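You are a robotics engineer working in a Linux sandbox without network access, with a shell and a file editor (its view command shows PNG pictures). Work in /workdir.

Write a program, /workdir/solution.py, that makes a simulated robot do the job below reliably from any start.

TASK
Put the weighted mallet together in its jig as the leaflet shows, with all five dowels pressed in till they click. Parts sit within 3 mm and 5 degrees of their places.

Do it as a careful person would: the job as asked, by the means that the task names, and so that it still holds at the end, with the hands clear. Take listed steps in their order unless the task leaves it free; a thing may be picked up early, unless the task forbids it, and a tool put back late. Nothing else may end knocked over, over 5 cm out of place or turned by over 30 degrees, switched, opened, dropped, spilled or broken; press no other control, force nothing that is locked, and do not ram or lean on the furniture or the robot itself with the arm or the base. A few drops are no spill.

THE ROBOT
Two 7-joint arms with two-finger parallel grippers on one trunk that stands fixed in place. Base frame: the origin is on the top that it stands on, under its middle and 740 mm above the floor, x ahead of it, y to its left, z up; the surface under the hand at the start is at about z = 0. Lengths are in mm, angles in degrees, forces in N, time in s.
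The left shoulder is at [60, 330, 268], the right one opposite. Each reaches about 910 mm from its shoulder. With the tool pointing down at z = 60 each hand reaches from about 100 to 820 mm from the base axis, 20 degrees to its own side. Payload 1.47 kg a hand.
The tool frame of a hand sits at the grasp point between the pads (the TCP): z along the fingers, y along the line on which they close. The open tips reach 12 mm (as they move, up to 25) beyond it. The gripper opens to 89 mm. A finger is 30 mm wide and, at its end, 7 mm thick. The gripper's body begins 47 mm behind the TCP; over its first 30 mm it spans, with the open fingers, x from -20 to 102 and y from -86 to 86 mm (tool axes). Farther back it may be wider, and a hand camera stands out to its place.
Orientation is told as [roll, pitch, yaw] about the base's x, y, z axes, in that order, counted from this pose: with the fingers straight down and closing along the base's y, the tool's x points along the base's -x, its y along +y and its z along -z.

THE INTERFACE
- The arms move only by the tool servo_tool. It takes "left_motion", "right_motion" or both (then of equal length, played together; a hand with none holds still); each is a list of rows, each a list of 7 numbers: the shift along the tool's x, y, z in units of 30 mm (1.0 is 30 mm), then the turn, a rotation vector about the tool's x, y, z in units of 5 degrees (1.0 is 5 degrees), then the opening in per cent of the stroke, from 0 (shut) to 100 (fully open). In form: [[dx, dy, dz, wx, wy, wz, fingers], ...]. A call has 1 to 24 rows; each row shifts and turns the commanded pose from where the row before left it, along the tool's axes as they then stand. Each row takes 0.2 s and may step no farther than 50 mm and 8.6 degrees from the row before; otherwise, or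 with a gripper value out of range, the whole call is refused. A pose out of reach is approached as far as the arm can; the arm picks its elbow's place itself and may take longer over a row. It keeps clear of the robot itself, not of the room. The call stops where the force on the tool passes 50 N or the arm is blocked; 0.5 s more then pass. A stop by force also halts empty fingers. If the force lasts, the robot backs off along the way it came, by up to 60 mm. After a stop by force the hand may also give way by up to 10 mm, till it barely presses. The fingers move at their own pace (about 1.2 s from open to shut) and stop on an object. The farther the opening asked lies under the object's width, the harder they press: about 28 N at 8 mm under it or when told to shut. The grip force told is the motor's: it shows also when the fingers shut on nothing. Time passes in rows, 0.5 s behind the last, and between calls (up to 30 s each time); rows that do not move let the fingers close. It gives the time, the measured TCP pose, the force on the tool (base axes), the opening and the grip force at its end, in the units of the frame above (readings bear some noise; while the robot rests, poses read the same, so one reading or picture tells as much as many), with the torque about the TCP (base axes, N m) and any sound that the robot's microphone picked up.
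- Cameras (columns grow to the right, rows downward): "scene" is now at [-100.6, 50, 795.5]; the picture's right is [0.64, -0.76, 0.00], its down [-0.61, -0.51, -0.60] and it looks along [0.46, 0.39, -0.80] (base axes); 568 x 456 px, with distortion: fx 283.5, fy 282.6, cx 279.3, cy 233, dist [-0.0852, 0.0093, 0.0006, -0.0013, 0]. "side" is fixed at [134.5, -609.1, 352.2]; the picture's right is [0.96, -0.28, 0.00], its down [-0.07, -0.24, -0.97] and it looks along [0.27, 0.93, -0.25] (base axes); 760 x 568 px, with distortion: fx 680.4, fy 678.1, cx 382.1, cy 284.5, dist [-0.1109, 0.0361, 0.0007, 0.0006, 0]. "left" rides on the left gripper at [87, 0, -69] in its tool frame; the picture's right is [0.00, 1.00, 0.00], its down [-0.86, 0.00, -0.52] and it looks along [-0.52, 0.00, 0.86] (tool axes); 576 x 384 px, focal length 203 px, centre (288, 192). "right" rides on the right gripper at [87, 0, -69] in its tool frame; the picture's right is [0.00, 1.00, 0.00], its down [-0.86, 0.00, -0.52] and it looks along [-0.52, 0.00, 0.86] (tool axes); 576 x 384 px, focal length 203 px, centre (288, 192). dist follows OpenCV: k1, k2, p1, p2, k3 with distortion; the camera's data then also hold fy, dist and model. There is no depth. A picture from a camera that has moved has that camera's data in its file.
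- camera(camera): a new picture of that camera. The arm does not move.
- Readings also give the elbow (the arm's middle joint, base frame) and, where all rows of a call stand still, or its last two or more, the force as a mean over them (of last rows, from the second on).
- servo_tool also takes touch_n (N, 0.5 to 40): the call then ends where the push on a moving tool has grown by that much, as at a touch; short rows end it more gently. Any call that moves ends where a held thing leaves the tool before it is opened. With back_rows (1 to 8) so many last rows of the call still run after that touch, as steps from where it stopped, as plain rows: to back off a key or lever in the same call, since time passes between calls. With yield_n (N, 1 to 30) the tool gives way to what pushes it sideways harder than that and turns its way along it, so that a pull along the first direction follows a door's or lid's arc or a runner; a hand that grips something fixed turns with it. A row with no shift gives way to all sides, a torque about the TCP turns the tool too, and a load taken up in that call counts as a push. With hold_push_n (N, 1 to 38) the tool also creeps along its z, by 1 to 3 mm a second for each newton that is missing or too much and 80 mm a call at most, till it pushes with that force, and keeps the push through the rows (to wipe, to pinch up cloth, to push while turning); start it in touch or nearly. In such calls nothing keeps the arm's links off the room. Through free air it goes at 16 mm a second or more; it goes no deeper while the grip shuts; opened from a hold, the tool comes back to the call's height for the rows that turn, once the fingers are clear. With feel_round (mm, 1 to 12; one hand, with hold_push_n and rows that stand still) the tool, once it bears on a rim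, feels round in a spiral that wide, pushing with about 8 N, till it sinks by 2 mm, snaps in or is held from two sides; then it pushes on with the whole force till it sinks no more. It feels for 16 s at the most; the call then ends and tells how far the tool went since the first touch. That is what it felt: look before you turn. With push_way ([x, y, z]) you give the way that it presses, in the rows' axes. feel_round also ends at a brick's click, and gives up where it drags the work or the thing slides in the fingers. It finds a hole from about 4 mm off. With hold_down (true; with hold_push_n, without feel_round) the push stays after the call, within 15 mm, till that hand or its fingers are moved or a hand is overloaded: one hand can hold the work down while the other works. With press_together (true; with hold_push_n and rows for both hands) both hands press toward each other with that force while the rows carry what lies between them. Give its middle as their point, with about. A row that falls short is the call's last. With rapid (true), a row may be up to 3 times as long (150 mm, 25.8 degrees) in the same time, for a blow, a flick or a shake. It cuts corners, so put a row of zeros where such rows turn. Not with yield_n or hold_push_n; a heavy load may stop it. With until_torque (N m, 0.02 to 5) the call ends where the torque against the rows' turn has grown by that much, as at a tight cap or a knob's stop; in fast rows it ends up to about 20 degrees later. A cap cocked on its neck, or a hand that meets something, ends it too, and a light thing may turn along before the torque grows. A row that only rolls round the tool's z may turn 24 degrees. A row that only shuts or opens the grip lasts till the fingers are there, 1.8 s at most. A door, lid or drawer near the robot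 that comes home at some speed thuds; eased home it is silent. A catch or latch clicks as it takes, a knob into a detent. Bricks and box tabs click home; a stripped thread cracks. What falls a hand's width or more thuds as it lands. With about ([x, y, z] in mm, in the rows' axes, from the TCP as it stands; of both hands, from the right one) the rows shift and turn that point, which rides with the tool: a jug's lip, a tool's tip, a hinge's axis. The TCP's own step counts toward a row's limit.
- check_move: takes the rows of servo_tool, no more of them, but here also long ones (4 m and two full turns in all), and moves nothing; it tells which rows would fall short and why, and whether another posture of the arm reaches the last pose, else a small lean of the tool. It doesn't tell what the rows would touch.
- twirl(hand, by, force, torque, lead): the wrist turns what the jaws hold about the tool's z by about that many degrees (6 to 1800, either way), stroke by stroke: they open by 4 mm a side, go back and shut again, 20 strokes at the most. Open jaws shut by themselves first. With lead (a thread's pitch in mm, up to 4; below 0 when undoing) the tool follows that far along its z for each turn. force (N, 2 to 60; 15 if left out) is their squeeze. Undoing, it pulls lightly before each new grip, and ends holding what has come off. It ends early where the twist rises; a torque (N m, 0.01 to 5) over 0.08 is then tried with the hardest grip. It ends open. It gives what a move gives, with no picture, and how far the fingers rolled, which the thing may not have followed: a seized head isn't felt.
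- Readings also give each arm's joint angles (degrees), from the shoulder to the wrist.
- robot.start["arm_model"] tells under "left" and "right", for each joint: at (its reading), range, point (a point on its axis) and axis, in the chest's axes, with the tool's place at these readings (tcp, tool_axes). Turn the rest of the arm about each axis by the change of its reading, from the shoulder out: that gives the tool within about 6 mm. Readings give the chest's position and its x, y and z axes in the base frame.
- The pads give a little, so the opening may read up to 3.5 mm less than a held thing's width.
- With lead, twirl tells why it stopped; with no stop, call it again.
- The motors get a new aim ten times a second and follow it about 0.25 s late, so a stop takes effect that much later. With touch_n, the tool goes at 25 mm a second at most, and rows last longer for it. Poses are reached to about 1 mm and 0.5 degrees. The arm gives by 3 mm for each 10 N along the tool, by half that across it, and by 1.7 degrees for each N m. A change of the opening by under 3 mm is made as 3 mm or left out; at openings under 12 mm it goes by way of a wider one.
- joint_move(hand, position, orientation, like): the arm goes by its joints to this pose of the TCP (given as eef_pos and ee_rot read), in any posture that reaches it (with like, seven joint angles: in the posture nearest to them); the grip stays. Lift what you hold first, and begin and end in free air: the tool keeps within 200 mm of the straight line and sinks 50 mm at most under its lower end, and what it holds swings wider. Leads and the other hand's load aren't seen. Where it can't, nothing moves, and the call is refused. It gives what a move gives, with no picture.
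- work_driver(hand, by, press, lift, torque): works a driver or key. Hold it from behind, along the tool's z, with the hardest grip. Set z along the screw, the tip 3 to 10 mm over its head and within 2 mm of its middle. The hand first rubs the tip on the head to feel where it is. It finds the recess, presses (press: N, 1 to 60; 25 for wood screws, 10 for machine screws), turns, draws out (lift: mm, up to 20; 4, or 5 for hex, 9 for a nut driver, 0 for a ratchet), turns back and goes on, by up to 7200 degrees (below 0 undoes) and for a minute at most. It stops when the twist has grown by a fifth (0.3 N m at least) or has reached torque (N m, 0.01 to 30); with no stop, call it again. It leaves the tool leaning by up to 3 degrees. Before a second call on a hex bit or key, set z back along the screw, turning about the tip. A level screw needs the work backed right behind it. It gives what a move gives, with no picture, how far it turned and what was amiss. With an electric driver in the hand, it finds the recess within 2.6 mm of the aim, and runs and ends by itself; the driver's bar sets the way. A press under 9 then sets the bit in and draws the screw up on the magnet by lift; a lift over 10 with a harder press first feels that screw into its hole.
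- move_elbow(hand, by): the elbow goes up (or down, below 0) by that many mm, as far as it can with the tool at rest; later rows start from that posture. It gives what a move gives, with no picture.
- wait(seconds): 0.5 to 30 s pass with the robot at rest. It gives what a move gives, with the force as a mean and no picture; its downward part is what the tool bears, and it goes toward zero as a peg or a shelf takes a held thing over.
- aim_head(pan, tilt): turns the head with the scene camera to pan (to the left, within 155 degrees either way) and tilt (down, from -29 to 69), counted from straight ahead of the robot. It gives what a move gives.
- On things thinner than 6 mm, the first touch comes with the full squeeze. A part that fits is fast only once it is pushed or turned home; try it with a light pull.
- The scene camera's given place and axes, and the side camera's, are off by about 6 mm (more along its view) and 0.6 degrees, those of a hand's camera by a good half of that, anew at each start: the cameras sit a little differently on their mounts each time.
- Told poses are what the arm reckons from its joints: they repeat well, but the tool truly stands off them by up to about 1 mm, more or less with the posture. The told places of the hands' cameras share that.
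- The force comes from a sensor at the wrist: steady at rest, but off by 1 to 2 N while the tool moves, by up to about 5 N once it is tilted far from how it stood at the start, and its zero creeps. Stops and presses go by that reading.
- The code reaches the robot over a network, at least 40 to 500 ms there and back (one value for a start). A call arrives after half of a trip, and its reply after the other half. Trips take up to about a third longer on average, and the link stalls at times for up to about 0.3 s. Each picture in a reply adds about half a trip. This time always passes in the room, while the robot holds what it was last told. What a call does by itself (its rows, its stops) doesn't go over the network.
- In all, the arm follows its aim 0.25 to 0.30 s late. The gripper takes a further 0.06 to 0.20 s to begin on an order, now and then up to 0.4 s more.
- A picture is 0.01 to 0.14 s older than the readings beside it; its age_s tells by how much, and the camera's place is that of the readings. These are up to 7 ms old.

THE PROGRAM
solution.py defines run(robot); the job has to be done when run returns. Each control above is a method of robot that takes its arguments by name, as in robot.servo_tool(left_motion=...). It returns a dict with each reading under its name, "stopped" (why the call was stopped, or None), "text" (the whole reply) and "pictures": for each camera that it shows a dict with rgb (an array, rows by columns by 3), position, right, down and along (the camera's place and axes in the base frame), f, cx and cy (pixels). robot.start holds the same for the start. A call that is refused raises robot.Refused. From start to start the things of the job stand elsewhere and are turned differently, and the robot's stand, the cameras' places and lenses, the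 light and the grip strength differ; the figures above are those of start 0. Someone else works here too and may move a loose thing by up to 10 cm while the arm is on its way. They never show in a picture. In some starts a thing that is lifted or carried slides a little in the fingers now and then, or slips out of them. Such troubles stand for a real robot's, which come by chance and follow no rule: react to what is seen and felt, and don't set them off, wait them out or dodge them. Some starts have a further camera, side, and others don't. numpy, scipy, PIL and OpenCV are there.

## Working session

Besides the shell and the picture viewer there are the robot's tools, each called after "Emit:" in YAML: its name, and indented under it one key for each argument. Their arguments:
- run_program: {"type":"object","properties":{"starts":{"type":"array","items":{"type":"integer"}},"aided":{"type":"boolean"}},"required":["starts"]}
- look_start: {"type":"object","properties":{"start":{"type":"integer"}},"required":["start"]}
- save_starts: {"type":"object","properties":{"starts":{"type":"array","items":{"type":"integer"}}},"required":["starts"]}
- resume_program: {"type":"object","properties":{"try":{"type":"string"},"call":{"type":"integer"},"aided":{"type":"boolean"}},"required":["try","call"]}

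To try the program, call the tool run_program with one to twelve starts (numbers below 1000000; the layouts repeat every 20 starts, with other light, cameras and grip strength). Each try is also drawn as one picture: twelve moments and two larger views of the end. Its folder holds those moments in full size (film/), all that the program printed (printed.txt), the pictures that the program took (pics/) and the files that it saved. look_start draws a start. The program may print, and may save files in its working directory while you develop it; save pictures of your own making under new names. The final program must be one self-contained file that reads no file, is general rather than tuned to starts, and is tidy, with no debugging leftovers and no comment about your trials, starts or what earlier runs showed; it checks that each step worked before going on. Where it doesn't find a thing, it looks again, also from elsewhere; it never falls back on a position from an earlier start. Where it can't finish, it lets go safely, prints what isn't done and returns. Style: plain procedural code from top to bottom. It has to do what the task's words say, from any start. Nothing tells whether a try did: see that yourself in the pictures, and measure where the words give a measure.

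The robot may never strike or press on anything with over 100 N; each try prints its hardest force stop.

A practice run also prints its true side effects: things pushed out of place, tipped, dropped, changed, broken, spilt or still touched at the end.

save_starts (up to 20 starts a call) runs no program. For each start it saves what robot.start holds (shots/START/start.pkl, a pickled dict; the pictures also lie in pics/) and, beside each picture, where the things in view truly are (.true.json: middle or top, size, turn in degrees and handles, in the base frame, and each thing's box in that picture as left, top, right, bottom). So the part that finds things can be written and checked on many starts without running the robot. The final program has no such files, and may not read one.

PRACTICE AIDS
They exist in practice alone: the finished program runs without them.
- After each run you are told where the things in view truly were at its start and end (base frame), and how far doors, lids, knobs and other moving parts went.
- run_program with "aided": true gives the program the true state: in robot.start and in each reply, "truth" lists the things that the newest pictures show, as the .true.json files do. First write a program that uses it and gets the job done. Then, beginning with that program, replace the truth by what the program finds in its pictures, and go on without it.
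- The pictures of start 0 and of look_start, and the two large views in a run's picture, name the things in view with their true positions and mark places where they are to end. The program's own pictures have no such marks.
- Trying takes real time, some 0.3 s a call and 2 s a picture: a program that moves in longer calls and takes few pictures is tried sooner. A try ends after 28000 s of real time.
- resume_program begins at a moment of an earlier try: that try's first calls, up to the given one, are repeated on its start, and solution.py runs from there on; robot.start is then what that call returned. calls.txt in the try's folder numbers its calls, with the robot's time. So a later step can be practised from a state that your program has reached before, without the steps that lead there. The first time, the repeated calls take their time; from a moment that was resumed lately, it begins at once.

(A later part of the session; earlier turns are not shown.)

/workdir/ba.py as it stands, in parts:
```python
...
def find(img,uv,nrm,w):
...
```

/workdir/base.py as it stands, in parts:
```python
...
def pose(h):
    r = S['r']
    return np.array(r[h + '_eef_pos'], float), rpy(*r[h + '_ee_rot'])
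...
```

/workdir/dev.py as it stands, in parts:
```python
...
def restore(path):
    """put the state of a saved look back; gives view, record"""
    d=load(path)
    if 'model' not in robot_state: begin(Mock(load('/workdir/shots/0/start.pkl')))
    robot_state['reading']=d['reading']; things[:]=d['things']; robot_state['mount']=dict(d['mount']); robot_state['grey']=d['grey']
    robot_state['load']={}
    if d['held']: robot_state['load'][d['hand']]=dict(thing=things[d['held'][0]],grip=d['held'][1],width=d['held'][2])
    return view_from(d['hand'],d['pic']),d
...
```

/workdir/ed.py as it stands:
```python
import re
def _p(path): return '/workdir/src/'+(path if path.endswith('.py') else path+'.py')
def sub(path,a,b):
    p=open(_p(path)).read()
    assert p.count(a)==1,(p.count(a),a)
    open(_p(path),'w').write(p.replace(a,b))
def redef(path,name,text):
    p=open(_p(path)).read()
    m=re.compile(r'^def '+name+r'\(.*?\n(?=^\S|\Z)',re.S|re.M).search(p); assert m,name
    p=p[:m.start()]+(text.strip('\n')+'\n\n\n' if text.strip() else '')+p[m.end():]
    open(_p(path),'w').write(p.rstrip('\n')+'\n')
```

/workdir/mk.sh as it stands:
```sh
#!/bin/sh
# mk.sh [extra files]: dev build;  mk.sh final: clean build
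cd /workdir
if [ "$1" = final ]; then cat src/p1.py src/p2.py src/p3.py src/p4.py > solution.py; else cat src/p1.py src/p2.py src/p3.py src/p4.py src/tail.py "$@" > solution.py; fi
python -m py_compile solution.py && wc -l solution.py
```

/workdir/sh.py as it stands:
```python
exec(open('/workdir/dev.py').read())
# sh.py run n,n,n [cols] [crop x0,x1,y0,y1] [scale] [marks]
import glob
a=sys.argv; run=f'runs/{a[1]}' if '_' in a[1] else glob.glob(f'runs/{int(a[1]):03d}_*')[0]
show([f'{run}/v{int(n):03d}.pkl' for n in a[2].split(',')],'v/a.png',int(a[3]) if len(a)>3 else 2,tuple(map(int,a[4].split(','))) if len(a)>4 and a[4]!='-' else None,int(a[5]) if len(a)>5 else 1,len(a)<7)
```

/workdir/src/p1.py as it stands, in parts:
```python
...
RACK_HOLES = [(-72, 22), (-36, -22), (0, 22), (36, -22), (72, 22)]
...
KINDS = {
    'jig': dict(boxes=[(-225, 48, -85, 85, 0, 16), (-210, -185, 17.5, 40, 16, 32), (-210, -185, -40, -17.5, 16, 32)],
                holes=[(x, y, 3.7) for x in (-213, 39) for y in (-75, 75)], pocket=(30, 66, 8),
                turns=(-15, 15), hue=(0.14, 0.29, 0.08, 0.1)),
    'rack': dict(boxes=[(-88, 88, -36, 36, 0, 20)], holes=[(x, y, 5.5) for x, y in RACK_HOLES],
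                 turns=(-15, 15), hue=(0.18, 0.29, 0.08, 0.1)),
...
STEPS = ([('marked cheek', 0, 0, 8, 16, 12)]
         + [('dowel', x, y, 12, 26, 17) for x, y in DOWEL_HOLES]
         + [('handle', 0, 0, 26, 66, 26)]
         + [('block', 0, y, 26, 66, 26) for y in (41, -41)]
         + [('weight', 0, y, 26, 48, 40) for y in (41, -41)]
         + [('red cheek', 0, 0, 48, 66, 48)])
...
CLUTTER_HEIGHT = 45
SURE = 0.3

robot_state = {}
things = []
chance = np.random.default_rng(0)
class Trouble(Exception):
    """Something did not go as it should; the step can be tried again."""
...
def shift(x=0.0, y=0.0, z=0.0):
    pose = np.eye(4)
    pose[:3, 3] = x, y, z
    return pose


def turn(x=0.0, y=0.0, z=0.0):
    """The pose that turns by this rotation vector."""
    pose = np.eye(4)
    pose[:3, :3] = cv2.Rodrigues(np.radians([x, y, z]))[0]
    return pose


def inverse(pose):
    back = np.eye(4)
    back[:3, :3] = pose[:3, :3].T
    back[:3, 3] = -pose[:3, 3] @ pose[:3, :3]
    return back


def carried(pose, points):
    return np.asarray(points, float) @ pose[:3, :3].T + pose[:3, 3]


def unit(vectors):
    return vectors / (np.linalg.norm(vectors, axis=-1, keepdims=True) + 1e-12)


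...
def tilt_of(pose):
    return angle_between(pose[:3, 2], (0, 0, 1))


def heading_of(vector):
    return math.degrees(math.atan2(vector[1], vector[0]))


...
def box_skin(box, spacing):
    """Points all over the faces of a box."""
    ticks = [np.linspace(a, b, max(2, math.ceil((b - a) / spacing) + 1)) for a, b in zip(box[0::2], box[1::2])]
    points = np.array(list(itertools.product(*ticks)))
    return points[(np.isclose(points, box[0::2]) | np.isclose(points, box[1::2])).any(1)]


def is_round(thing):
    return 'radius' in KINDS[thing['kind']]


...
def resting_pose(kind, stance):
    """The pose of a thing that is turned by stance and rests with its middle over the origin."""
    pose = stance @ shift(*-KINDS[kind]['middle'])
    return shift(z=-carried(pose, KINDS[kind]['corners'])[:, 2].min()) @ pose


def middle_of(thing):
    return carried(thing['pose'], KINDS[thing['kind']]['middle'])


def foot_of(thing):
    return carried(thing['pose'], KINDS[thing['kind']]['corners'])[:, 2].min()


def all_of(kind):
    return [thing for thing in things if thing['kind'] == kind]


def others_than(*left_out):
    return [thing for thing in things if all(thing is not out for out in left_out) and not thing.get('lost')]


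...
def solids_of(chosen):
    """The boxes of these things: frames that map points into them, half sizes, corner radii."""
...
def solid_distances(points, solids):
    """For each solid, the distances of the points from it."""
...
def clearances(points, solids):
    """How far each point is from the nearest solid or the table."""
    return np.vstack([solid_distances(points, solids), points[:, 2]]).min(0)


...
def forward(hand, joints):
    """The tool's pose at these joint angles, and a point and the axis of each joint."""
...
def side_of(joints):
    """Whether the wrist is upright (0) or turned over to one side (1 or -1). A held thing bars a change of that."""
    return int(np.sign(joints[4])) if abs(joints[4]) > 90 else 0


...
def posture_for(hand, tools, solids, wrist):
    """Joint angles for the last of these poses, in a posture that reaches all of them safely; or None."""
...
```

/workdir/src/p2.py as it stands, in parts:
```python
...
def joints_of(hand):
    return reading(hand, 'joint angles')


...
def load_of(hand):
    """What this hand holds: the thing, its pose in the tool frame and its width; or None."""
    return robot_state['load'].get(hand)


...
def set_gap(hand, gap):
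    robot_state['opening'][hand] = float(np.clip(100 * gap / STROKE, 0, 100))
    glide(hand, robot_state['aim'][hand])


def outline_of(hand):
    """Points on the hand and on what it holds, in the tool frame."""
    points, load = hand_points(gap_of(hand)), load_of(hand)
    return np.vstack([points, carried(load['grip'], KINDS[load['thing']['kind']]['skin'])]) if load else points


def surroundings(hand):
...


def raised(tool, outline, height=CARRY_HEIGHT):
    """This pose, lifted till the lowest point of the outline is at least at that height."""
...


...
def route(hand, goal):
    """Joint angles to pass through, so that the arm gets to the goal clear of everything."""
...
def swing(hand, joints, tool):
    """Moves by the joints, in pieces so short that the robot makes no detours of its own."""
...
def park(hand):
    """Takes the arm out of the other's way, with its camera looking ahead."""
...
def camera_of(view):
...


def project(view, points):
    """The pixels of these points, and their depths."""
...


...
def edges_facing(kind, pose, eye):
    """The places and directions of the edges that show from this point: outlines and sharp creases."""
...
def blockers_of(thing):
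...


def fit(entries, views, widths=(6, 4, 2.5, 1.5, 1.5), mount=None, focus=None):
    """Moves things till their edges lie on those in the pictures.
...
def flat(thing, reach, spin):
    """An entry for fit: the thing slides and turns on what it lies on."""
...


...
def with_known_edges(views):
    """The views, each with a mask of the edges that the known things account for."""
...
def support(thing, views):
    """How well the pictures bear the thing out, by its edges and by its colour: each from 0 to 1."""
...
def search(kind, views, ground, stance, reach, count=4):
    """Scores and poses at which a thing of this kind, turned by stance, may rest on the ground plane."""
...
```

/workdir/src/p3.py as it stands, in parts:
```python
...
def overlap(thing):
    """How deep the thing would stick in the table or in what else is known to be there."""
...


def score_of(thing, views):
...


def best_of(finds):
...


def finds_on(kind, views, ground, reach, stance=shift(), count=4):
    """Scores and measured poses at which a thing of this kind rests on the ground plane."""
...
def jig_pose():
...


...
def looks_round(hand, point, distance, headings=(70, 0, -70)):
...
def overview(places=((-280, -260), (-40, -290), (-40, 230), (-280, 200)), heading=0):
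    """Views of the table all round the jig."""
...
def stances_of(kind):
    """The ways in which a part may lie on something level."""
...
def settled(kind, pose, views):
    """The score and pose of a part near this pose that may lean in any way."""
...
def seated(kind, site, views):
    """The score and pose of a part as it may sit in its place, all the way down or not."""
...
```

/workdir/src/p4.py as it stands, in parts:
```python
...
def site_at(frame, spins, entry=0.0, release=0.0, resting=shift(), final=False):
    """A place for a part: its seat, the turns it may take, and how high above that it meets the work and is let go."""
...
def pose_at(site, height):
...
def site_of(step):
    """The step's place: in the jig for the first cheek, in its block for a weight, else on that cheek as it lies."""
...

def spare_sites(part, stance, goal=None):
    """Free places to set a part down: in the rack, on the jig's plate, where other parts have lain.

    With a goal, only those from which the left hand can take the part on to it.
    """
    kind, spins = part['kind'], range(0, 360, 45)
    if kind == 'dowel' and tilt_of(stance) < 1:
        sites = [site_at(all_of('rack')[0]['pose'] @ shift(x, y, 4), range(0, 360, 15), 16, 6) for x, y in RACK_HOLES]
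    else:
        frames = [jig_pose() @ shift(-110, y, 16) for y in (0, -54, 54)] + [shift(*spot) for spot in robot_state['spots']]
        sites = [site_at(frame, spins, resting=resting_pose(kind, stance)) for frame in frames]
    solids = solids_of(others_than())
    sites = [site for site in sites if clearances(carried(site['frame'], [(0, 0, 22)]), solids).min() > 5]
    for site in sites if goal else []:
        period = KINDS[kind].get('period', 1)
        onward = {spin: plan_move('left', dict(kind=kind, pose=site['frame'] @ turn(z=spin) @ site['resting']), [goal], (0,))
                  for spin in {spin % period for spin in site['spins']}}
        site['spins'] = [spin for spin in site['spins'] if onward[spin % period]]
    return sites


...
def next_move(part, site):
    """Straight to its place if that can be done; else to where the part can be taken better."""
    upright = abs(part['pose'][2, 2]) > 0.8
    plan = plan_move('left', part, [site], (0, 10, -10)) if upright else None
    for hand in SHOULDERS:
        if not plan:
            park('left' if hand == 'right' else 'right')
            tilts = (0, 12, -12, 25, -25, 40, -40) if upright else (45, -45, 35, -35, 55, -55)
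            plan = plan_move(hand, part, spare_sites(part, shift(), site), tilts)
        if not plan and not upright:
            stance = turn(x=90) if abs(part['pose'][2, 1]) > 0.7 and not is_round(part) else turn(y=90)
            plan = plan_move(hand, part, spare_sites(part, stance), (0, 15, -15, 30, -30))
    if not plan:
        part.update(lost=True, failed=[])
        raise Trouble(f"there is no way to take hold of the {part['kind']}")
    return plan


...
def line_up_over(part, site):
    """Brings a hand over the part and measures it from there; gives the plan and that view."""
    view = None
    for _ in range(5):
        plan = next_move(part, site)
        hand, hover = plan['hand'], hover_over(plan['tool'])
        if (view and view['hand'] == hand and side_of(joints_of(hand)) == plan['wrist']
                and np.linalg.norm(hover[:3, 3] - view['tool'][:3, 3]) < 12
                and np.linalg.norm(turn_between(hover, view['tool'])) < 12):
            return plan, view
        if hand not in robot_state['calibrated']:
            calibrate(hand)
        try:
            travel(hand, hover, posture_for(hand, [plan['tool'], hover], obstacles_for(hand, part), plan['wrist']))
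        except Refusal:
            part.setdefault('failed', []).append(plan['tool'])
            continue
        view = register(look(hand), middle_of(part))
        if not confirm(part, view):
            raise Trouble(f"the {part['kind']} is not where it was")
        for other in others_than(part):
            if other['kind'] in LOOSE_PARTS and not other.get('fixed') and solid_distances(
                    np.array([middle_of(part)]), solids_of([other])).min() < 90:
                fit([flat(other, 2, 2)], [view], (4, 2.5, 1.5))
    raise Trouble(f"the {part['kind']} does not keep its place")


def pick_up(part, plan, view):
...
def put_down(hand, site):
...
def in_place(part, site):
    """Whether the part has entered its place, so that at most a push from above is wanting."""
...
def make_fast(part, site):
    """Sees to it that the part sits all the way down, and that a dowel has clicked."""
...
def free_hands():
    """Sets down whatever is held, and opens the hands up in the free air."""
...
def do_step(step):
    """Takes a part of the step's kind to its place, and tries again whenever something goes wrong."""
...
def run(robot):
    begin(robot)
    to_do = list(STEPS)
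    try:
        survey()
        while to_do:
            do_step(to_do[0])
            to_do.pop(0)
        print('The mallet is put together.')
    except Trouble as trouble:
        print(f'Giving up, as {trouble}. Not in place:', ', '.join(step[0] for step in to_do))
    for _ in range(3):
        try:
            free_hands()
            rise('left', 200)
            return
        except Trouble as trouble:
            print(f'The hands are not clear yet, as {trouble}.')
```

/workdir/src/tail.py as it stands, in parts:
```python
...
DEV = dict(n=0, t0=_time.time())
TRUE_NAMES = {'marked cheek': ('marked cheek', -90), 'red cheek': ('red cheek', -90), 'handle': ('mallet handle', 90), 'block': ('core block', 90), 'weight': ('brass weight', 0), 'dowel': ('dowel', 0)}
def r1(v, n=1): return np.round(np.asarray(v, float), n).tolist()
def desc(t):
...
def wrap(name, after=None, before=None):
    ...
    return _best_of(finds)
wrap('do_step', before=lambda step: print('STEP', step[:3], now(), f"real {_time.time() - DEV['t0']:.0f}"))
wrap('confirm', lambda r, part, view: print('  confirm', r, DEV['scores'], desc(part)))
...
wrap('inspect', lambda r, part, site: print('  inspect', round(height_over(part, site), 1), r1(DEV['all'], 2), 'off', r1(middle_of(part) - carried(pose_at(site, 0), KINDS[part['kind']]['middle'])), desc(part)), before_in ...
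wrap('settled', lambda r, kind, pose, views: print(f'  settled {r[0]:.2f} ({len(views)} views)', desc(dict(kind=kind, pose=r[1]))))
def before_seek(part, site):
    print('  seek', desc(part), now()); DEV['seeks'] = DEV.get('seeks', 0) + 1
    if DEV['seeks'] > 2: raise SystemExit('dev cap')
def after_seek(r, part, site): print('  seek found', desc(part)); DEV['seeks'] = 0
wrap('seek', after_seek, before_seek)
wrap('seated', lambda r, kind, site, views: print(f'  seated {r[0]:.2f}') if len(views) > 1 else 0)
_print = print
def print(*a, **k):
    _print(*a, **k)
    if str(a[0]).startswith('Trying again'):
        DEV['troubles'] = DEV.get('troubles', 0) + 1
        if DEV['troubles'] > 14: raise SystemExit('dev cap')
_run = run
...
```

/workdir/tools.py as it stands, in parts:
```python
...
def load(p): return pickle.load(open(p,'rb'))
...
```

View /workdir/v/a.png

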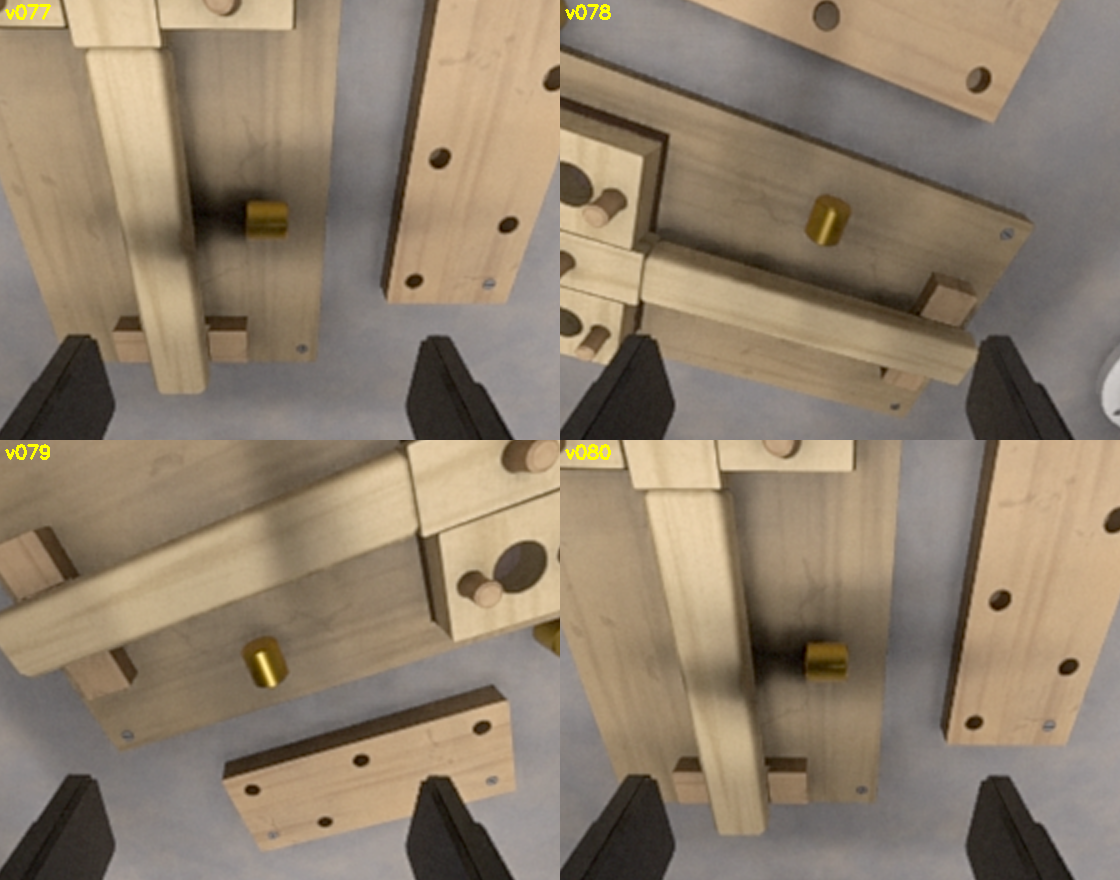

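```bash
cd /workdir; cat > t8.py <<'E'
exec(open('/workdir/dev.py').read())
vs=[restore(f'runs/008_start2/v{n:03d}.pkl')[0] for n in (61,62,63,77,78,79)]
for yaw in (90,):
  t=dict(kind='weight',pose=shift(349,297,16)@turn(z=yaw)@resting_pose('weight',turn(y=90)))
  fit([flat(t,3,5)],vs); print(middle_of(t),heading_of(t['pose'][:3,2]))
  for v in vs:
    px=project(v,middle_of(t)[None])[0][0].astype(int)
    h=v['hues'][px[1]-5:px[1]+6,px[0]-5:px[0]+6].reshape(-1,3)
    print(support(t,[v]),np.percentile(h,[10,50,90],axis=0).T.round(2).tolist())
print(robot_state['grey'])
# standing weights in all runs
import glob
for f in sorted(glob.glob('runs/00[78]*/v*.pkl')):
    d=load(f)
    if d['tag'][0] not in('line_up_over',): continue
    v,d=restore(f)
    for i in d['truth'] or []:
        if i['name']=='brass weight' and np.linalg.norm(np.array(i['centre'])-v['tool'][:3,3])<110:
            px=project(v,np.array([i['centre']])+(0,0,6))[0][0].astype(int)
            h=v['hues'][px[1]-6:px[1]+7,px[0]-6:px[0]+7].reshape(-1,3)
            print(f,i['tilt'],np.percentile(h,[10,50,90],axis=0).T.astype(float).round(2).tolist())
E
python t8.py
```

```text
[348.50640724 296.53836897  26.        ] 89.58800753837549
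(np.float64(0.6503717673142096), np.float64(0.2502091847902045)) [[0.11, 0.24, 0.3], [0.72, 1.23, 1.52], [3.59, 4.0, 5.01]]
(np.float64(0.4660926277028051), np.float64(0.2600245316765916)) [[0.26, 0.31, 0.34], [1.1, 1.32, 1.4], [3.0, 3.4, 3.63]]
(np.float64(0.60028049515986), np.float64(0.26379724648951597)) [[0.2, 0.27, 0.32], [0.86, 1.26, 1.53], [3.48, 3.8, 4.43]]
(np.float64(0.41904674928392), np.float64(0.20860613186744215)) [[0.26, 0.3, 0.33], [1.16, 1.32, 1.41], [3.15, 3.39, 3.77]]
(np.float64(0.5950915354287557), np.float64(0.25009169945067344)) [[0.2, 0.27, 0.33], [0.85, 1.28, 1.48], [3.48, 3.73, 4.48]]
(np.float64(0.6169707396847153), np.float64(0.2377974987003598)) [[0.11, 0.23, 0.32], [0.71, 1.19, 1.58], [3.38, 4.02, 4.99]]
{'left': array([0.05621862, 0.02275443, 0.        ], dtype=float32), 'right': array([0.07419825, 0.0323534 , 0.        ], dtype=float32)}
runs/007_start0/v060.pkl 0 [[0.23, 0.25, 0.26], [1.04, 1.13, 1.22], [3.16, 3.67, 3.87]]
runs/008_start1/v057.pkl 0 [[0.22, 0.23, 0.25], [1.0, 1.04, 1.12], [3.83, 3.95, 4.03]]
runs/008_start1/v057.pkl 0 [[0.26, 0.32, 0.38], [0.81, 0.89, 0.99], [2.52, 2.65, 3.11]]
runs/008_start1/v058.pkl 0 [[0.21, 0.23, 0.24], [1.03, 1.06, 1.11], [3.77, 3.87, 3.92]]
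runs/008_start1/v065.pkl 0 [[0.24, 0.31, 0.38], [0.65, 0.74, 0.86], [2.5, 2.65, 3.08]]
runs/008_start1/v070.pkl 0 [[0.24, 0.31, 0.4], [0.54, 0.63, 0.86], [2.34, 2.51, 3.32]]
runs/008_start2/v048.pkl 0 [[0.23, 0.25, 0.26], [1.07, 1.16, 1.2], [3.18, 3.4, 3.56]]
runs/008_start2/v055.pkl 90 [[0.1, 0.21, 0.31], [0.78, 1.1, 1.5], [3.41, 4.4, 5.14]]
runs/008_start2/v060.pkl 90 [[0.23, 0.32, 0.34], [0.99, 1.15, 1.36], [2.81, 3.29, 3.69]]
```

```bash
cd /workdir; cat > e2.py <<'E'
from ed import sub, redef
sub('p1','hue=(0.19, 0.8, 0.12, 0.26)','hue=(0.24, 1.03, 0.13, 0.35)')
redef('p3','overlap','''def overlap(thing):
    """How deep the thing would stick in the table or in what else is known to be there; below 0 if it floats."""
    points = carried(thing['pose'], KINDS[thing['kind']]['skin'])
    points = np.vstack([points, (points + middle_of(thing)) / 2, middle_of(thing)])
    return -clearances(points, blockers_of(thing)).min()


def plausibility(thing):
    """Low for a thing that would stick in something, and lowered for one that rests on nothing known."""
    depth = overlap(thing)
    return 0.0 if depth > (3.5 if is_round(thing) else 6) else 0.7 if depth < -3.5 else 1.0
''')
sub('p1','''            spec['skin'] = np.vstack([box_skin(box, 10) for box in spec['boxes']])
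''','''            spec['skin'] = np.vstack([box_skin(box, 10) for box in spec['boxes']])
            if 'radius' in spec:
                levels = np.linspace(0, spec['boxes'][0][5], 7)
                spec['skin'] = np.array([carried(turn(z=a), (spec['radius'], 0, z)) for a in range(0, 360, 45) for z in levels])
''')
sub('p3',"score_of(thing, views) * (overlap(thing) < 6), thing['pose']))","score_of(thing, views) * plausibility(thing), thing['pose']))")
sub('p3','''    again = dict(kind=part['kind'], pose=part['pose'])
    fit([flat(again, 3, 3)], [view])
    finds = [(score_of(again, [view]) + 0.04, again['pose'])] + finds_on(part['kind'], with_known_edges([view]), shift(x, y), 130)
''','''    again, views = dict(kind=part['kind'], pose=part['pose']), with_known_edges([view])
    fit([flat(again, 3, 3)], views)
    finds = [(score_of(again, views) + 0.04, again['pose'])] + finds_on(part['kind'], views, shift(x, y), 130)
''')
redef('p3','finds_anyhow','''def dropped(kind, pose):
    """This pose, at the lowest height at which the part sticks in nothing."""
    thing = dict(kind=kind, pose=pose)
    thing['pose'] = shift(z=-foot_of(thing)) @ pose
    while overlap(thing) > 0.5 and foot_of(thing) < 80:
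        thing['pose'] = shift(z=2) @ thing['pose']
    return thing['pose']
''')
redef('p3','settled','''def settled(kind, pose, views):
    """The score and pose of a part near this pose that may lean in any way."""
    thing = dict(kind=kind, pose=pose)
    middle, finds = middle_of(thing), []
    views = sorted(views, key=lambda view: np.linalg.norm(camera_of(view)[:3, 3] - middle))[:4]
    level = max(pose[:3, :3].T[::-1], key=lambda axis: round(np.linalg.norm(axis[:2]), 1))
    frame = shift(*middle) @ turn(z=heading_of(level))
    leans = [(0, 0)] + [lean for a in (14, -14, 30, -30) for lean in ((0, a), (a, 0))]
    for start in [pose] + [dropped(kind, frame @ turn(*lean) @ inverse(frame) @ pose) for lean in leans]:
        thing['pose'] = start
        axes, spin = (start[:3, :3], 0) if is_round(thing) else (np.eye(3), 10)
        for widths in ((10, 7, 5, 3), (3, 2, 1.5)):
            fit([(thing, axes, (6, 6, 6, 10, 10, spin))], views, widths)
        finds.append((score_of(thing, views) * plausibility(thing) - 0.03, thing['pose']))
    return best_of(finds + [levelled(kind, find[1], views) for find in (best_of(finds), (0, pose)) if find[0] > 0])


def levelled(kind, pose, views):
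    """The score and pose of a part that lies level near this pose."""
    axis = max(pose[:3, :3].T, key=lambda axis: abs(axis[2]))
    if 'radius' in KINDS[kind] and abs(pose[2, 2]) < 0.7:
        axis = unit(np.cross(pose[:3, 2], np.cross((0, 0, 1), pose[:3, 2])))
    middle = carried(pose, KINDS[kind]['middle'])
    righting = np.degrees(np.cross(axis * np.sign(axis[2]), (0, 0, 1)))
    thing = dict(kind=kind, pose=dropped(kind, shift(*middle) @ turn(*righting) @ shift(*-middle) @ pose))
    thing['pose'] = shift(z=overlap(thing)) @ thing['pose']
    fit([flat(thing, 3, 3)], views)
    return score_of(thing, views) * plausibility(thing), thing['pose']
''')
E
echo
```

```text
(no output)
```

```bash
cd /workdir; cat > e2.py <<'E'
from ed import sub, redef
sub('p1','hue=(0.19, 0.8, 0.12, 0.26)','hue=(0.24, 1.03, 0.13, 0.35)')
redef('p3','overlap','''def overlap(thing):
    """How deep the thing would stick in the table or in what else is known to be there; below 0 if it floats."""
    points = carried(thing['pose'], KINDS[thing['kind']]['skin'])
    points = np.vstack([points, (points + middle_of(thing)) / 2, middle_of(thing)])
    return -clearances(points, blockers_of(thing)).min()


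def plausibility(thing):
    """Nothing for a thing that would stick in another, and less than 1 for one that rests on nothing known."""
    depth = overlap(thing)
    return 0.0 if depth > (3.5 if is_round(thing) else 6) else 0.7 if depth < -3.5 else 1.0
''')
sub('p1','''            spec['skin'] = np.vstack([box_skin(box, 10) for box in spec['boxes']])
''','''            spec['skin'] = np.vstack([box_skin(box, 10) for box in spec['boxes']])
            if 'radius' in spec:
                ring = [turn(z=a)[:2, 0] * spec['radius'] for a in range(0, 360, 45)]
                spec['skin'] = np.array([(x, y, z) for x, y in ring for z in np.linspace(0, spec['boxes'][0][5], 7)])
''')
redef('p3','finds_on','''def lying_level(kind, guesses, views):
    """Scores and measured poses of a thing that rests on something level, from guesses at them."""
    finds = []
    for _, pose in guesses:
        thing = dict(kind=kind, pose=pose)
        if -4 < overlap(thing) < 9:
            fit([flat(thing, 5, 5)], views)
            finds.append((score_of(thing, views) * plausibility(thing), thing['pose']))
    return finds


def finds_on(kind, views, ground, reach):
    """Scores and poses at which a thing of this kind stands on the ground plane."""
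    return lying_level(kind, search(kind, views, ground, shift(), reach), views)
''')
sub('p3','''    again = dict(kind=part['kind'], pose=part['pose'])
    fit([flat(again, 3, 3)], [view])
    finds = [(score_of(again, [view]) + 0.04, again['pose'])] + finds_on(part['kind'], with_known_edges([view]), shift(x, y), 130)
''','''    again, views = dict(kind=part['kind'], pose=part['pose']), with_known_edges([view])
    fit([flat(again, 3, 3)], views)
    finds = [(score_of(again, views) + 0.04, again['pose'])] + finds_on(part['kind'], views, shift(x, y), 130)
''')
redef('p3','finds_anyhow','''def dropped(kind, pose):
    """This pose, at the lowest height at which the part sticks in nothing."""
    thing = dict(kind=kind, pose=pose)
    thing['pose'] = shift(z=-foot_of(thing)) @ pose
    while overlap(thing) > 1 and foot_of(thing) < 80:
        thing['pose'] = shift(z=2) @ thing['pose']
    return thing['pose']
''')
redef('p3','settled','''def leaning(kind, pose, views):
    """The score and pose of a part near this level pose that may lean in any way."""
    thing, finds = dict(kind=kind, pose=pose), []
    middle = middle_of(thing)
    views = sorted(views, key=lambda view: np.linalg.norm(camera_of(view)[:3, 3] - middle))[:4]
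    frame = shift(*middle) @ turn(z=heading_of(min(pose[:3, :3].T, key=lambda axis: abs(axis[2]))))
    leans = [(0, 0)] + [lean for angle in (14, -14, 30, -30) for lean in ((0, angle), (angle, 0))]
    for start in [pose] + [dropped(kind, frame @ turn(*lean) @ inverse(frame) @ pose) for lean in leans]:
        thing['pose'] = start
        axes, spin = (start[:3, :3], 0) if is_round(thing) else (np.eye(3), 10)
        for widths in ((10, 7, 5, 3), (3, 2, 1.5)):
            fit([(thing, axes, (6, 6, 6, 10, 10, spin))], views, widths)
        finds.append((score_of(thing, views) * plausibility(thing) - 0.06, thing['pose']))
    return max(finds, key=lambda find: find[0])
''')
redef('p3','seek','''def apart(kind, finds, count):
    """The best few of these finds that lie in different places."""
    kept, middle = [], KINDS[kind]['middle']
    for score, pose in sorted(finds, key=lambda find: -find[0]):
        if all(np.linalg.norm((carried(pose, middle) - carried(other, middle))[:2]) > 15 for _, other in kept):
            kept.append((score, pose))
    return kept[:count]


def finds_anyhow(part, views, centre, reach, sites):
    """The likeliest scores and poses of a part within reach of the centre: in a site, level on something, or leaning."""
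    kind, views, tops = part['kind'], with_known_edges(views), {0}
    for thing in others_than():
        if 'hue' in KINDS[thing['kind']] and solid_distances(np.array([centre]), solids_of([thing])).min() < reach + 70:
            tops.add(round(carried(thing['pose'], (0, 0, KINDS[thing['kind']]['boxes'][0][5]))[2] / 2) * 2)
    finds = [seated(kind, site, views) for site in sites if np.linalg.norm(site['frame'][:2, 3] - centre[:2]) < reach + 20]
    for stance in stances_of(kind):
        guesses = [guess for top in tops for guess in search(kind, views, shift(*centre[:2], top), stance, reach, 6)]
        finds += lying_level(kind, guesses, views) + [leaning(kind, pose, views) for _, pose in apart(kind, guesses, 2)]
    middle, doubted = KINDS[kind]['middle'], part.get('doubted', [])
    return apart(kind, [(score * 0.6 ** sum(np.linalg.norm(carried(pose, middle) - place) < 15 for place in doubted), pose)
                        for score, pose in finds], 2)


def seek(part, sites):
    """Finds a part that is not where it was thought to be, however it has come to lie."""
    centre, finds = middle_of(part) * (1, 1, 0), []
    views = looks_round('left', centre, 150)
    for reach in (150, 430, 430):
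        if reach > 150:
            centre = carried(jig_pose(), (-90, -30, 0))
            views += overview(((-280, -260), (-40, -290), (-60, 0), (-40, 230), (-280, 200), (-330, -30)),
                              chance.uniform(-90, 90))
        for score, pose in finds_anyhow(part, views, centre, reach, sites):
            if score > SURE / 2 and best_of(finds)[0] < CERTAIN:
                middle = carried(pose, KINDS[part['kind']]['middle'])
                close = looks_round('left', middle, 115)
                views += close
                finds += finds_anyhow(part, close or views, middle, 24, sites)
        score, pose = best_of(finds)
        if score > (CERTAIN if reach == 150 else SURE):
            part.update(pose=pose, lost=False)
            return
    raise Trouble(f"the {part['kind']} was not found")
''')
sub('p1','SURE = 0.3\n','SURE = 0.3\nCERTAIN = 0.45\n')
sub('p4','''def spare_sites(part, stance, goal=None):''','''def rack_sites():
    return [site_at(all_of('rack')[0]['pose'] @ shift(x, y, 4), range(0, 360, 15), 16, 6) for x, y in RACK_HOLES]


def spare_sites(part, stance, goal=None):''')
sub('p4',"        sites = [site_at(all_of('rack')[0]['pose'] @ shift(x, y, 4), range(0, 360, 15), 16, 6) for x, y in RACK_HOLES]\n","        sites = rack_sites()\n")
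redef('p4','do_step','''def do_step(steps):
    """Takes a part to its place in one of these steps, which are all of a kind; gives the step that is done.

    It tries again whenever something goes wrong.
    """
    kind, sites = steps[0][0], [site_of(step) for step in steps]
    loose = [thing for thing in all_of(kind) if not thing.get('fixed')]
    part = min(loose, key=lambda thing: (bool(thing.get('lost')), middle_of(thing)[0]))
    part.update(clicks=robot_state['clicks'], failed=[], doubted=[])
    for _ in range(16):
        try:
            free_hands()
            park('right')
            if len(part['failed']) >= 3:
                part.update(lost=True, failed=[], doubted=part['doubted'] + [middle_of(part)])
            if part.get('lost'):
                seek(part, sites + (rack_sites() if kind == 'dowel' else []))
            if part.get('stuck') or not any(in_place(part, site) for site in sites):
                plan, view = line_up_over(part, sites[0])
                pick_up(part, plan, view)
                put_down(plan['hand'], plan['site'])
            for step, site in zip(steps, sites):
                if in_place(part, site):
                    make_fast(part, site)
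                    return step
        except Trouble as trouble:
            print(f'Trying again, as {trouble}.')
    raise Trouble(f'the {kind} could not be put in its place')
''')
sub('p4','''            do_step(to_do[0])
            to_do.pop(0)
''','''            to_do.remove(do_step([step for step in to_do if step[0] == to_do[0][0]]))
''')
sub('p4',"        part.update(lost=True, failed=[])\n        raise Trouble(f\"there is no way","        part.update(lost=True, failed=[], doubted=part['doubted'] + [middle_of(part)])\n        raise Trouble(f\"there is no way")
sub('p4',"            part.setdefault('failed', []).append(plan['tool'])\n            continue","            part['failed'].append(plan['tool'])\n            continue")
p=open('src/p4.py').read().replace("part.setdefault('failed', [])","part['failed']"); open('src/p4.py','w').write(p)
sub('tail',"before=lambda step: print('STEP', step[:3]","before=lambda steps: print('STEP', steps[0][:3]")
sub('tail',"wrap('settled', lambda r, kind, pose, views: print(f'  settled {r[0]:.2f} ({len(views)} views)', desc(dict(kind=kind, pose=r[1]))))","wrap('finds_anyhow', lambda r, part, views, centre, reach, sites: [print(f'  anyhow {reach} {s:.2f} ({len(views)} views)', desc(dict(kind=part['kind'], pose=p))) for s, p in r])")
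sub('tail',"wrap('seated', lambda r, kind, site, views: print(f'  seated {r[0]:.2f}') if len(views) > 1 else 0)\n","")
sub('tail',"DEV['troubles'] > 14","DEV['troubles'] > 12")
E
python e2.py; cat > t8.py <<'E'
exec(open('/workdir/dev.py').read())
def test(run,ns,kind,centre,reach,true):
    vs=[restore(f'runs/{run}/v{n:03d}.pkl')[0] for n in ns]
    part=[t for t in all_of(kind) if t.get('lost')][0]
    sites=[site_of(s) for s in STEPS if s[0]==kind]+(rack_sites() if kind=='dowel' else [])
    t0=time.time(); r=finds_anyhow(part,vs,np.array(centre,float),reach,sites)
    print(run,ns,kind,'true',true,'t %.1f'%(time.time()-t0))
    for s,p in r:
        t=dict(kind=kind,pose=p); print('   %.2f'%s,middle_of(t).round(1),'tilt %.1f'%tilt_of(p),'head %.0f %.0f'%(heading_of(p[:3,0]),heading_of(p[:3,2])),'ov %.1f'%overlap(t))
if __name__=='__main__':
  test('008_start2',(61,62,63),'weight',(354,295,0),150,(349,297,26))
  test('008_start2',(64,65,66),'weight',(349,297,26),24,(349,297,26))
E
python t8.py; grep -n -E "seek|look" runs/008_start0/printed.txt | sed -n '/seek/,$p' | head -12; grep -n -E "seek|look|settled" runs/008_start5/printed.txt | sed -n '/seek/,$p' | cut -c1-150| head -16
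```

```text
008_start2 (61, 62, 63) weight true (349, 297, 26) t 4.3
   0.36 [348.7 296.5  26.9] tilt 53.5 head -9 81 ov 3.4
   0.01 [462.6 308.7  36.6] tilt 0.1 head -1 -151 ov 10.6
008_start2 (64, 65, 66) weight true (349, 297, 26) t 3.0
   0.34 [348.7 296.9  27.3] tilt 56.8 head 5 -84 ov 2.8
   0.04 [364.1 297.3  53.2] tilt 12.3 head 1 -35 ov -24.9
132:  seek dowel [451.2, 110.5, 103.6] yaw 0.1 tilt 0.3 | err [-0.8, -1.5, 72.6] ttilt 0 [433s]
133:    look 34 look_at [437s]
134:    look 35 look_at [441s]
135:    look 36 look_at [446s]
142:    look 37 look_at [456s]
143:    look 38 look_at [461s]
144:    look 39 look_at [466s]
147:    look 40 look_at [472s]
148:    look 41 look_at [477s]
149:    look 42 look_at [482s]
152:    look 43 look_at [488s]
153:    look 44 look_at [492s]
43:  seek marked cheek [414.8, 376.2, 31.0] yaw -20.9 tilt 24.1 | err [201.8, 14.2, 22.0] dyaw -56.9 ttilt 0 [104s]
45:    look 8 look_at [111s]
46:    look 9 look_at [114s]
47:    look 10 look_at [118s]
48:  settled 0.00 (3 views) marked cheek [411.6, 376.3, 19.0] yaw 165.6 tilt 7.4 | err [1.6, 0.3, -5.0] dyaw -0.4 ttilt 21
49:  settled 0.00 (3 views) marked cheek [397.9, 321.9, 14.3] yaw 168.1 tilt 8.6 | err [-12.1, -54.1, -9.7] dyaw 2.1 ttilt 21
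51:    look 11 look_at [124s]
52:    look 12 look_at [126s]
53:    look 13 look_at [131s]
54:  settled 0.00 (3 views) marked cheek [411.1, 376.5, 17.6] yaw 166.0 tilt 6.9 | err [1.1, 0.5, -6.4] dyaw -0.0 ttilt 21
56:    look 14 look_at [137s]
57:    look 15 look_at [140s]
58:    look 16 look_at [144s]
59:  settled 0.00 (3 views) marked cheek [399.3, 326.9, 15.8] yaw 169.7 tilt 9.7 | err [-10.7, -49.1, -8.2] dyaw 3.7 ttilt 21
61:    look 17 look_at [154s]
62:    look 18 look_at [159s]
```

```bash
cd /workdir; cat > t9.py <<'E'
exec(open('/workdir/t8.py').read().split("if __name__")[0])
vs=[restore(f'runs/008_start2/v{n:03d}.pkl')[0] for n in (64,65,66)]
vs=with_known_edges(vs)
g=search('weight',vs,shift(349,297,16),turn(y=90),24,6)
for s,p in g: t=dict(kind='weight',pose=p); print(s,middle_of(t),heading_of(p[:3,2]),overlap(t))
print([(round(s,2),heading_of(p[:3,2])) for s,p in lying_level('weight',g,vs)])
r=resting_pose('weight',turn(y=90)); p,d=edges_facing('weight',r,(0,0,1e6)); print(np.c_[p,d].round(1))
E
python t9.py
```

```text
0.28314114 [349.  295.5  26. ] 0.0 -0.0
[(np.float64(0.28), -0.75143543162528)]
[[ 10.5  -1.3  18.3   0.   -1.   -0.2]
 [ 10.5  -3.8  17.5   0.   -0.9  -0.5]
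 [-10.5   3.8  17.5  -0.   -0.9   0.5]
 [ -6.8 -10.   10.    1.    0.    0. ]
 [ -2.2 -10.   10.    1.    0.    0. ]
 [  2.2 -10.   10.    1.    0.    0. ]
 [  6.8 -10.   10.    1.    0.    0. ]
 [  9.8  -9.2  10.    0.7   0.7  -0. ]
 [ 10.5  -8.3  11.3   0.   -0.2  -1. ]
 [ -9.8   9.2  10.    0.7   0.7  -0. ]
 [-10.5   8.3  11.3  -0.   -0.2   1. ]
 [ -9.8  -9.2  10.    0.7  -0.7   0. ]
 [ -6.8  10.   10.    1.    0.    0. ]
 [ -2.2  10.   10.    1.    0.    0. ]
 [  2.2  10.   10.    1.    0.    0. ]
 [  6.8  10.   10.    1.    0.    0. ]
 [ 10.5  -7.5  13.8   0.   -0.5  -0.9]
 [ 10.5  -5.9  15.9   0.   -0.7  -0.7]
 [-10.5  -5.9  15.9   0.   -0.7  -0.7]
 [-10.5  -3.8  17.5   0.   -0.9  -0.5]
 [-10.5   1.3  18.3  -0.   -1.    0.2]
 [-10.5  -1.3  18.3   0.   -1.   -0.2]
 [-10.5  -7.5  13.8   0.   -0.5  -0.9]
 [-10.5  -8.3  11.3   0.   -0.2  -1. ]
 [ 10.5   5.9  15.9  -0.   -0.7   0.7]
 [-10.5   5.9  15.9  -0.   -0.7   0.7]
 [-10.5   7.5  13.8  -0.   -0.5   0.9]
 [  9.8   9.2  10.    0.7  -0.7   0. ]
 [ 10.5   8.3  11.3  -0.   -0.2   1. ]
 [ 10.5   7.5  13.8  -0.   -0.5   0.9]
 [ 10.5   1.3  18.3  -0.   -1.    0.2]
 [ 10.5   3.8  17.5  -0.   -0.9   0.5]]
```

```bash
cd /workdir; python - <<'E'
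from ed import sub, redef
sub('p2',"    flips = (0, 180) if spec.get('period') == 360 else (0,)\n","    flips = (0, 180) if kind == 'handle' else (0, 45, 90, 135) if kind == 'weight' and len(spins) > 1 else (0,)\n")
E
cat >> t8.py <<'E'
  test('008_start0',(34,35,36),'dowel',(451,110,0),150,(452,112,31))
  test('008_start0',(37,38,39),'dowel',(451,110,0),150,(452,112,31))
  test('008_start5',(8,9,10),'marked cheek',(415,376,0),150,(410,376,24,21))
  test('008_start5',(11,12,13),'marked cheek',(411,376,20),24,(410,376,24,21))
E
python t8.py; python sh.py 008_start0 34,35,36,37 2 150,430,60,280 2 no; cp v/a.png v/b.png;  python sh.py 008_start5 8,9,10,11 2 100,480,30,300 2 no
```

```text
008_start2 (61, 62, 63) weight true (349, 297, 26) t 3.9
   0.59 [348.4 296.5  26. ] tilt 90.0 head 89 89 ov -0.0
   0.01 [462.6 308.7  36.6] tilt 0.1 head -1 -151 ov 10.6
008_start2 (64, 65, 66) weight true (349, 297, 26) t 3.2
   0.59 [348.6 296.5  26. ] tilt 90.0 head 90 90 ov -0.0
   0.04 [364.1 297.3  53.2] tilt 12.3 head 1 -35 ov -24.9
008_start0 (34, 35, 36) dowel true (452, 112, 31) t 5.8
   0.64 [451.2 111.5  30.6] tilt 0.2 head 0 -133 ov 7.4
   0.35 [507.7 263.4  21. ] tilt 90.0 head 90 90 ov -0.0
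008_start0 (37, 38, 39) dowel true (452, 112, 31) t 5.8
   0.74 [452.1 112.2  30.8] tilt 0.0 head 0 65 ov 7.2
   0.56 [462.1  98.3  28.1] tilt 93.2 head 30 125 ov -1.8
008_start5 (8, 9, 10) marked cheek true (410, 376, 24, 21) t 2.8
   0.73 [410.4 376.4  24.4] tilt 20.4 head 164 -179 ov -0.2
   0.32 [403.3 347.8  20.9] tilt 19.9 head 165 -180 ov 2.7
008_start5 (11, 12, 13) marked cheek true (410, 376, 24, 21) t 2.2
   0.72 [410.4 376.3  24.4] tilt 20.5 head 164 -179 ov -0.3
   0.27 [402.5 344.7  20.6] tilt 19.9 head 165 180 ov 2.7
```

View /workdir/v/b.png

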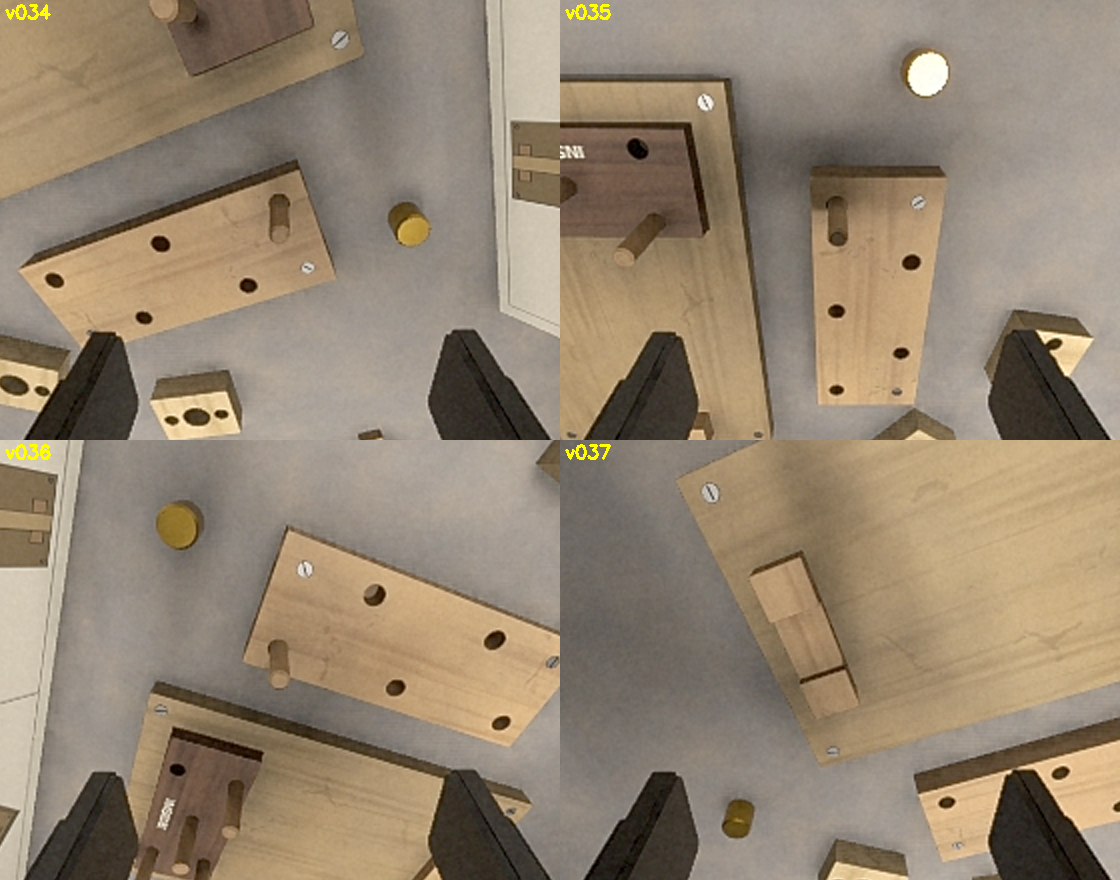

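```bash
cd /workdir; python - <<'E'
from ed import sub, redef
sub('p1',"""(-210, -185, 17.5, 40, 16, 32), (-210, -185, -40, -17.5, 16, 32)],""","""(-210, -185, -17.5, 17.5, 16, 26),
                       (-210, -185, 17.5, 40, 16, 32), (-210, -185, -40, -17.5, 16, 32)],""")
E
cat > src/x_drop.py <<'E'

DROP = dict(rng=None, armed=False, kinds=None, p=1.0)
_pick_up, _do_step = pick_up, do_step
def pick_up(part, plan, view):
    _pick_up(part, plan, view)
    if not DROP['armed']: return
    DROP['armed'] = False
    hand, site, rng = plan['hand'], plan['site'], DROP['rng']
    grip = load_of(hand)['grip']
    low = pose_at(site, site['release']) @ inverse(grip)
    hover = raised(pose_at(site, site['entry'] + 16) @ inverse(grip), outline_of(hand))
    goal = posture_for(hand, [low, hover], surroundings(hand), side_of(joints_of(hand)))
    share = float(np.clip(rng.uniform(-0.2, 1.2), 0, 1))
    if goal is not None and share > 0:
        path = [joints_of(hand)] + route(hand, goal); u = share * (len(path) - 1); i = min(int(u), len(path) - 2)
        for j in path[1:i + 1] + [path[i] + (path[i + 1] - path[i]) * (u - i)]: swing(hand, j, forward(hand, j)[0])
    print(f'  DROP share {share:.2f} at', r1(middle_of(part) - jig_pose()[:3, 3], 0), 'in jig')
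    set_gap(hand, load_of(hand)['width'] + 7)
def do_step(steps):
    if DROP['rng'] is None: DROP['rng'] = np.random.default_rng(int(robot_state['grey']['left'][0] * 1e6) % 100000)
    DROP['armed'] = (DROP['kinds'] is None or steps[0][0] in DROP['kinds']) and DROP['rng'].uniform() < DROP['p']
    DEV['troubles'] = DEV['seeks'] = 0
    loose = [t for t in all_of(steps[0][0]) if not t.get('fixed')]
    part = min(loose, key=lambda thing: (bool(thing.get('lost')), middle_of(thing)[0]))
    try:
        return _do_step(steps)
    except (Trouble, SystemExit) as e:
        print('FAILED STEP', steps[0][:3], e, [(r1(i['centre']), i['tilt']) for i in DEV.get('truth') or [] if i['name'] == TRUE_NAMES[steps[0][0]][0]])
        if steps[0][0] == 'marked cheek': raise
        part.update(fixed=True, lost=True); DEV['troubles'] = 0
        return steps[0]
E
sed -i "s/DEV\['troubles'\] > 12/DEV['troubles'] > 8/; s/DEV\['seeks'\] > 2/DEV['seeks'] > 1/" src/tail.py
./mk.sh src/x_drop.py
```

```text
1685 solution.py
```

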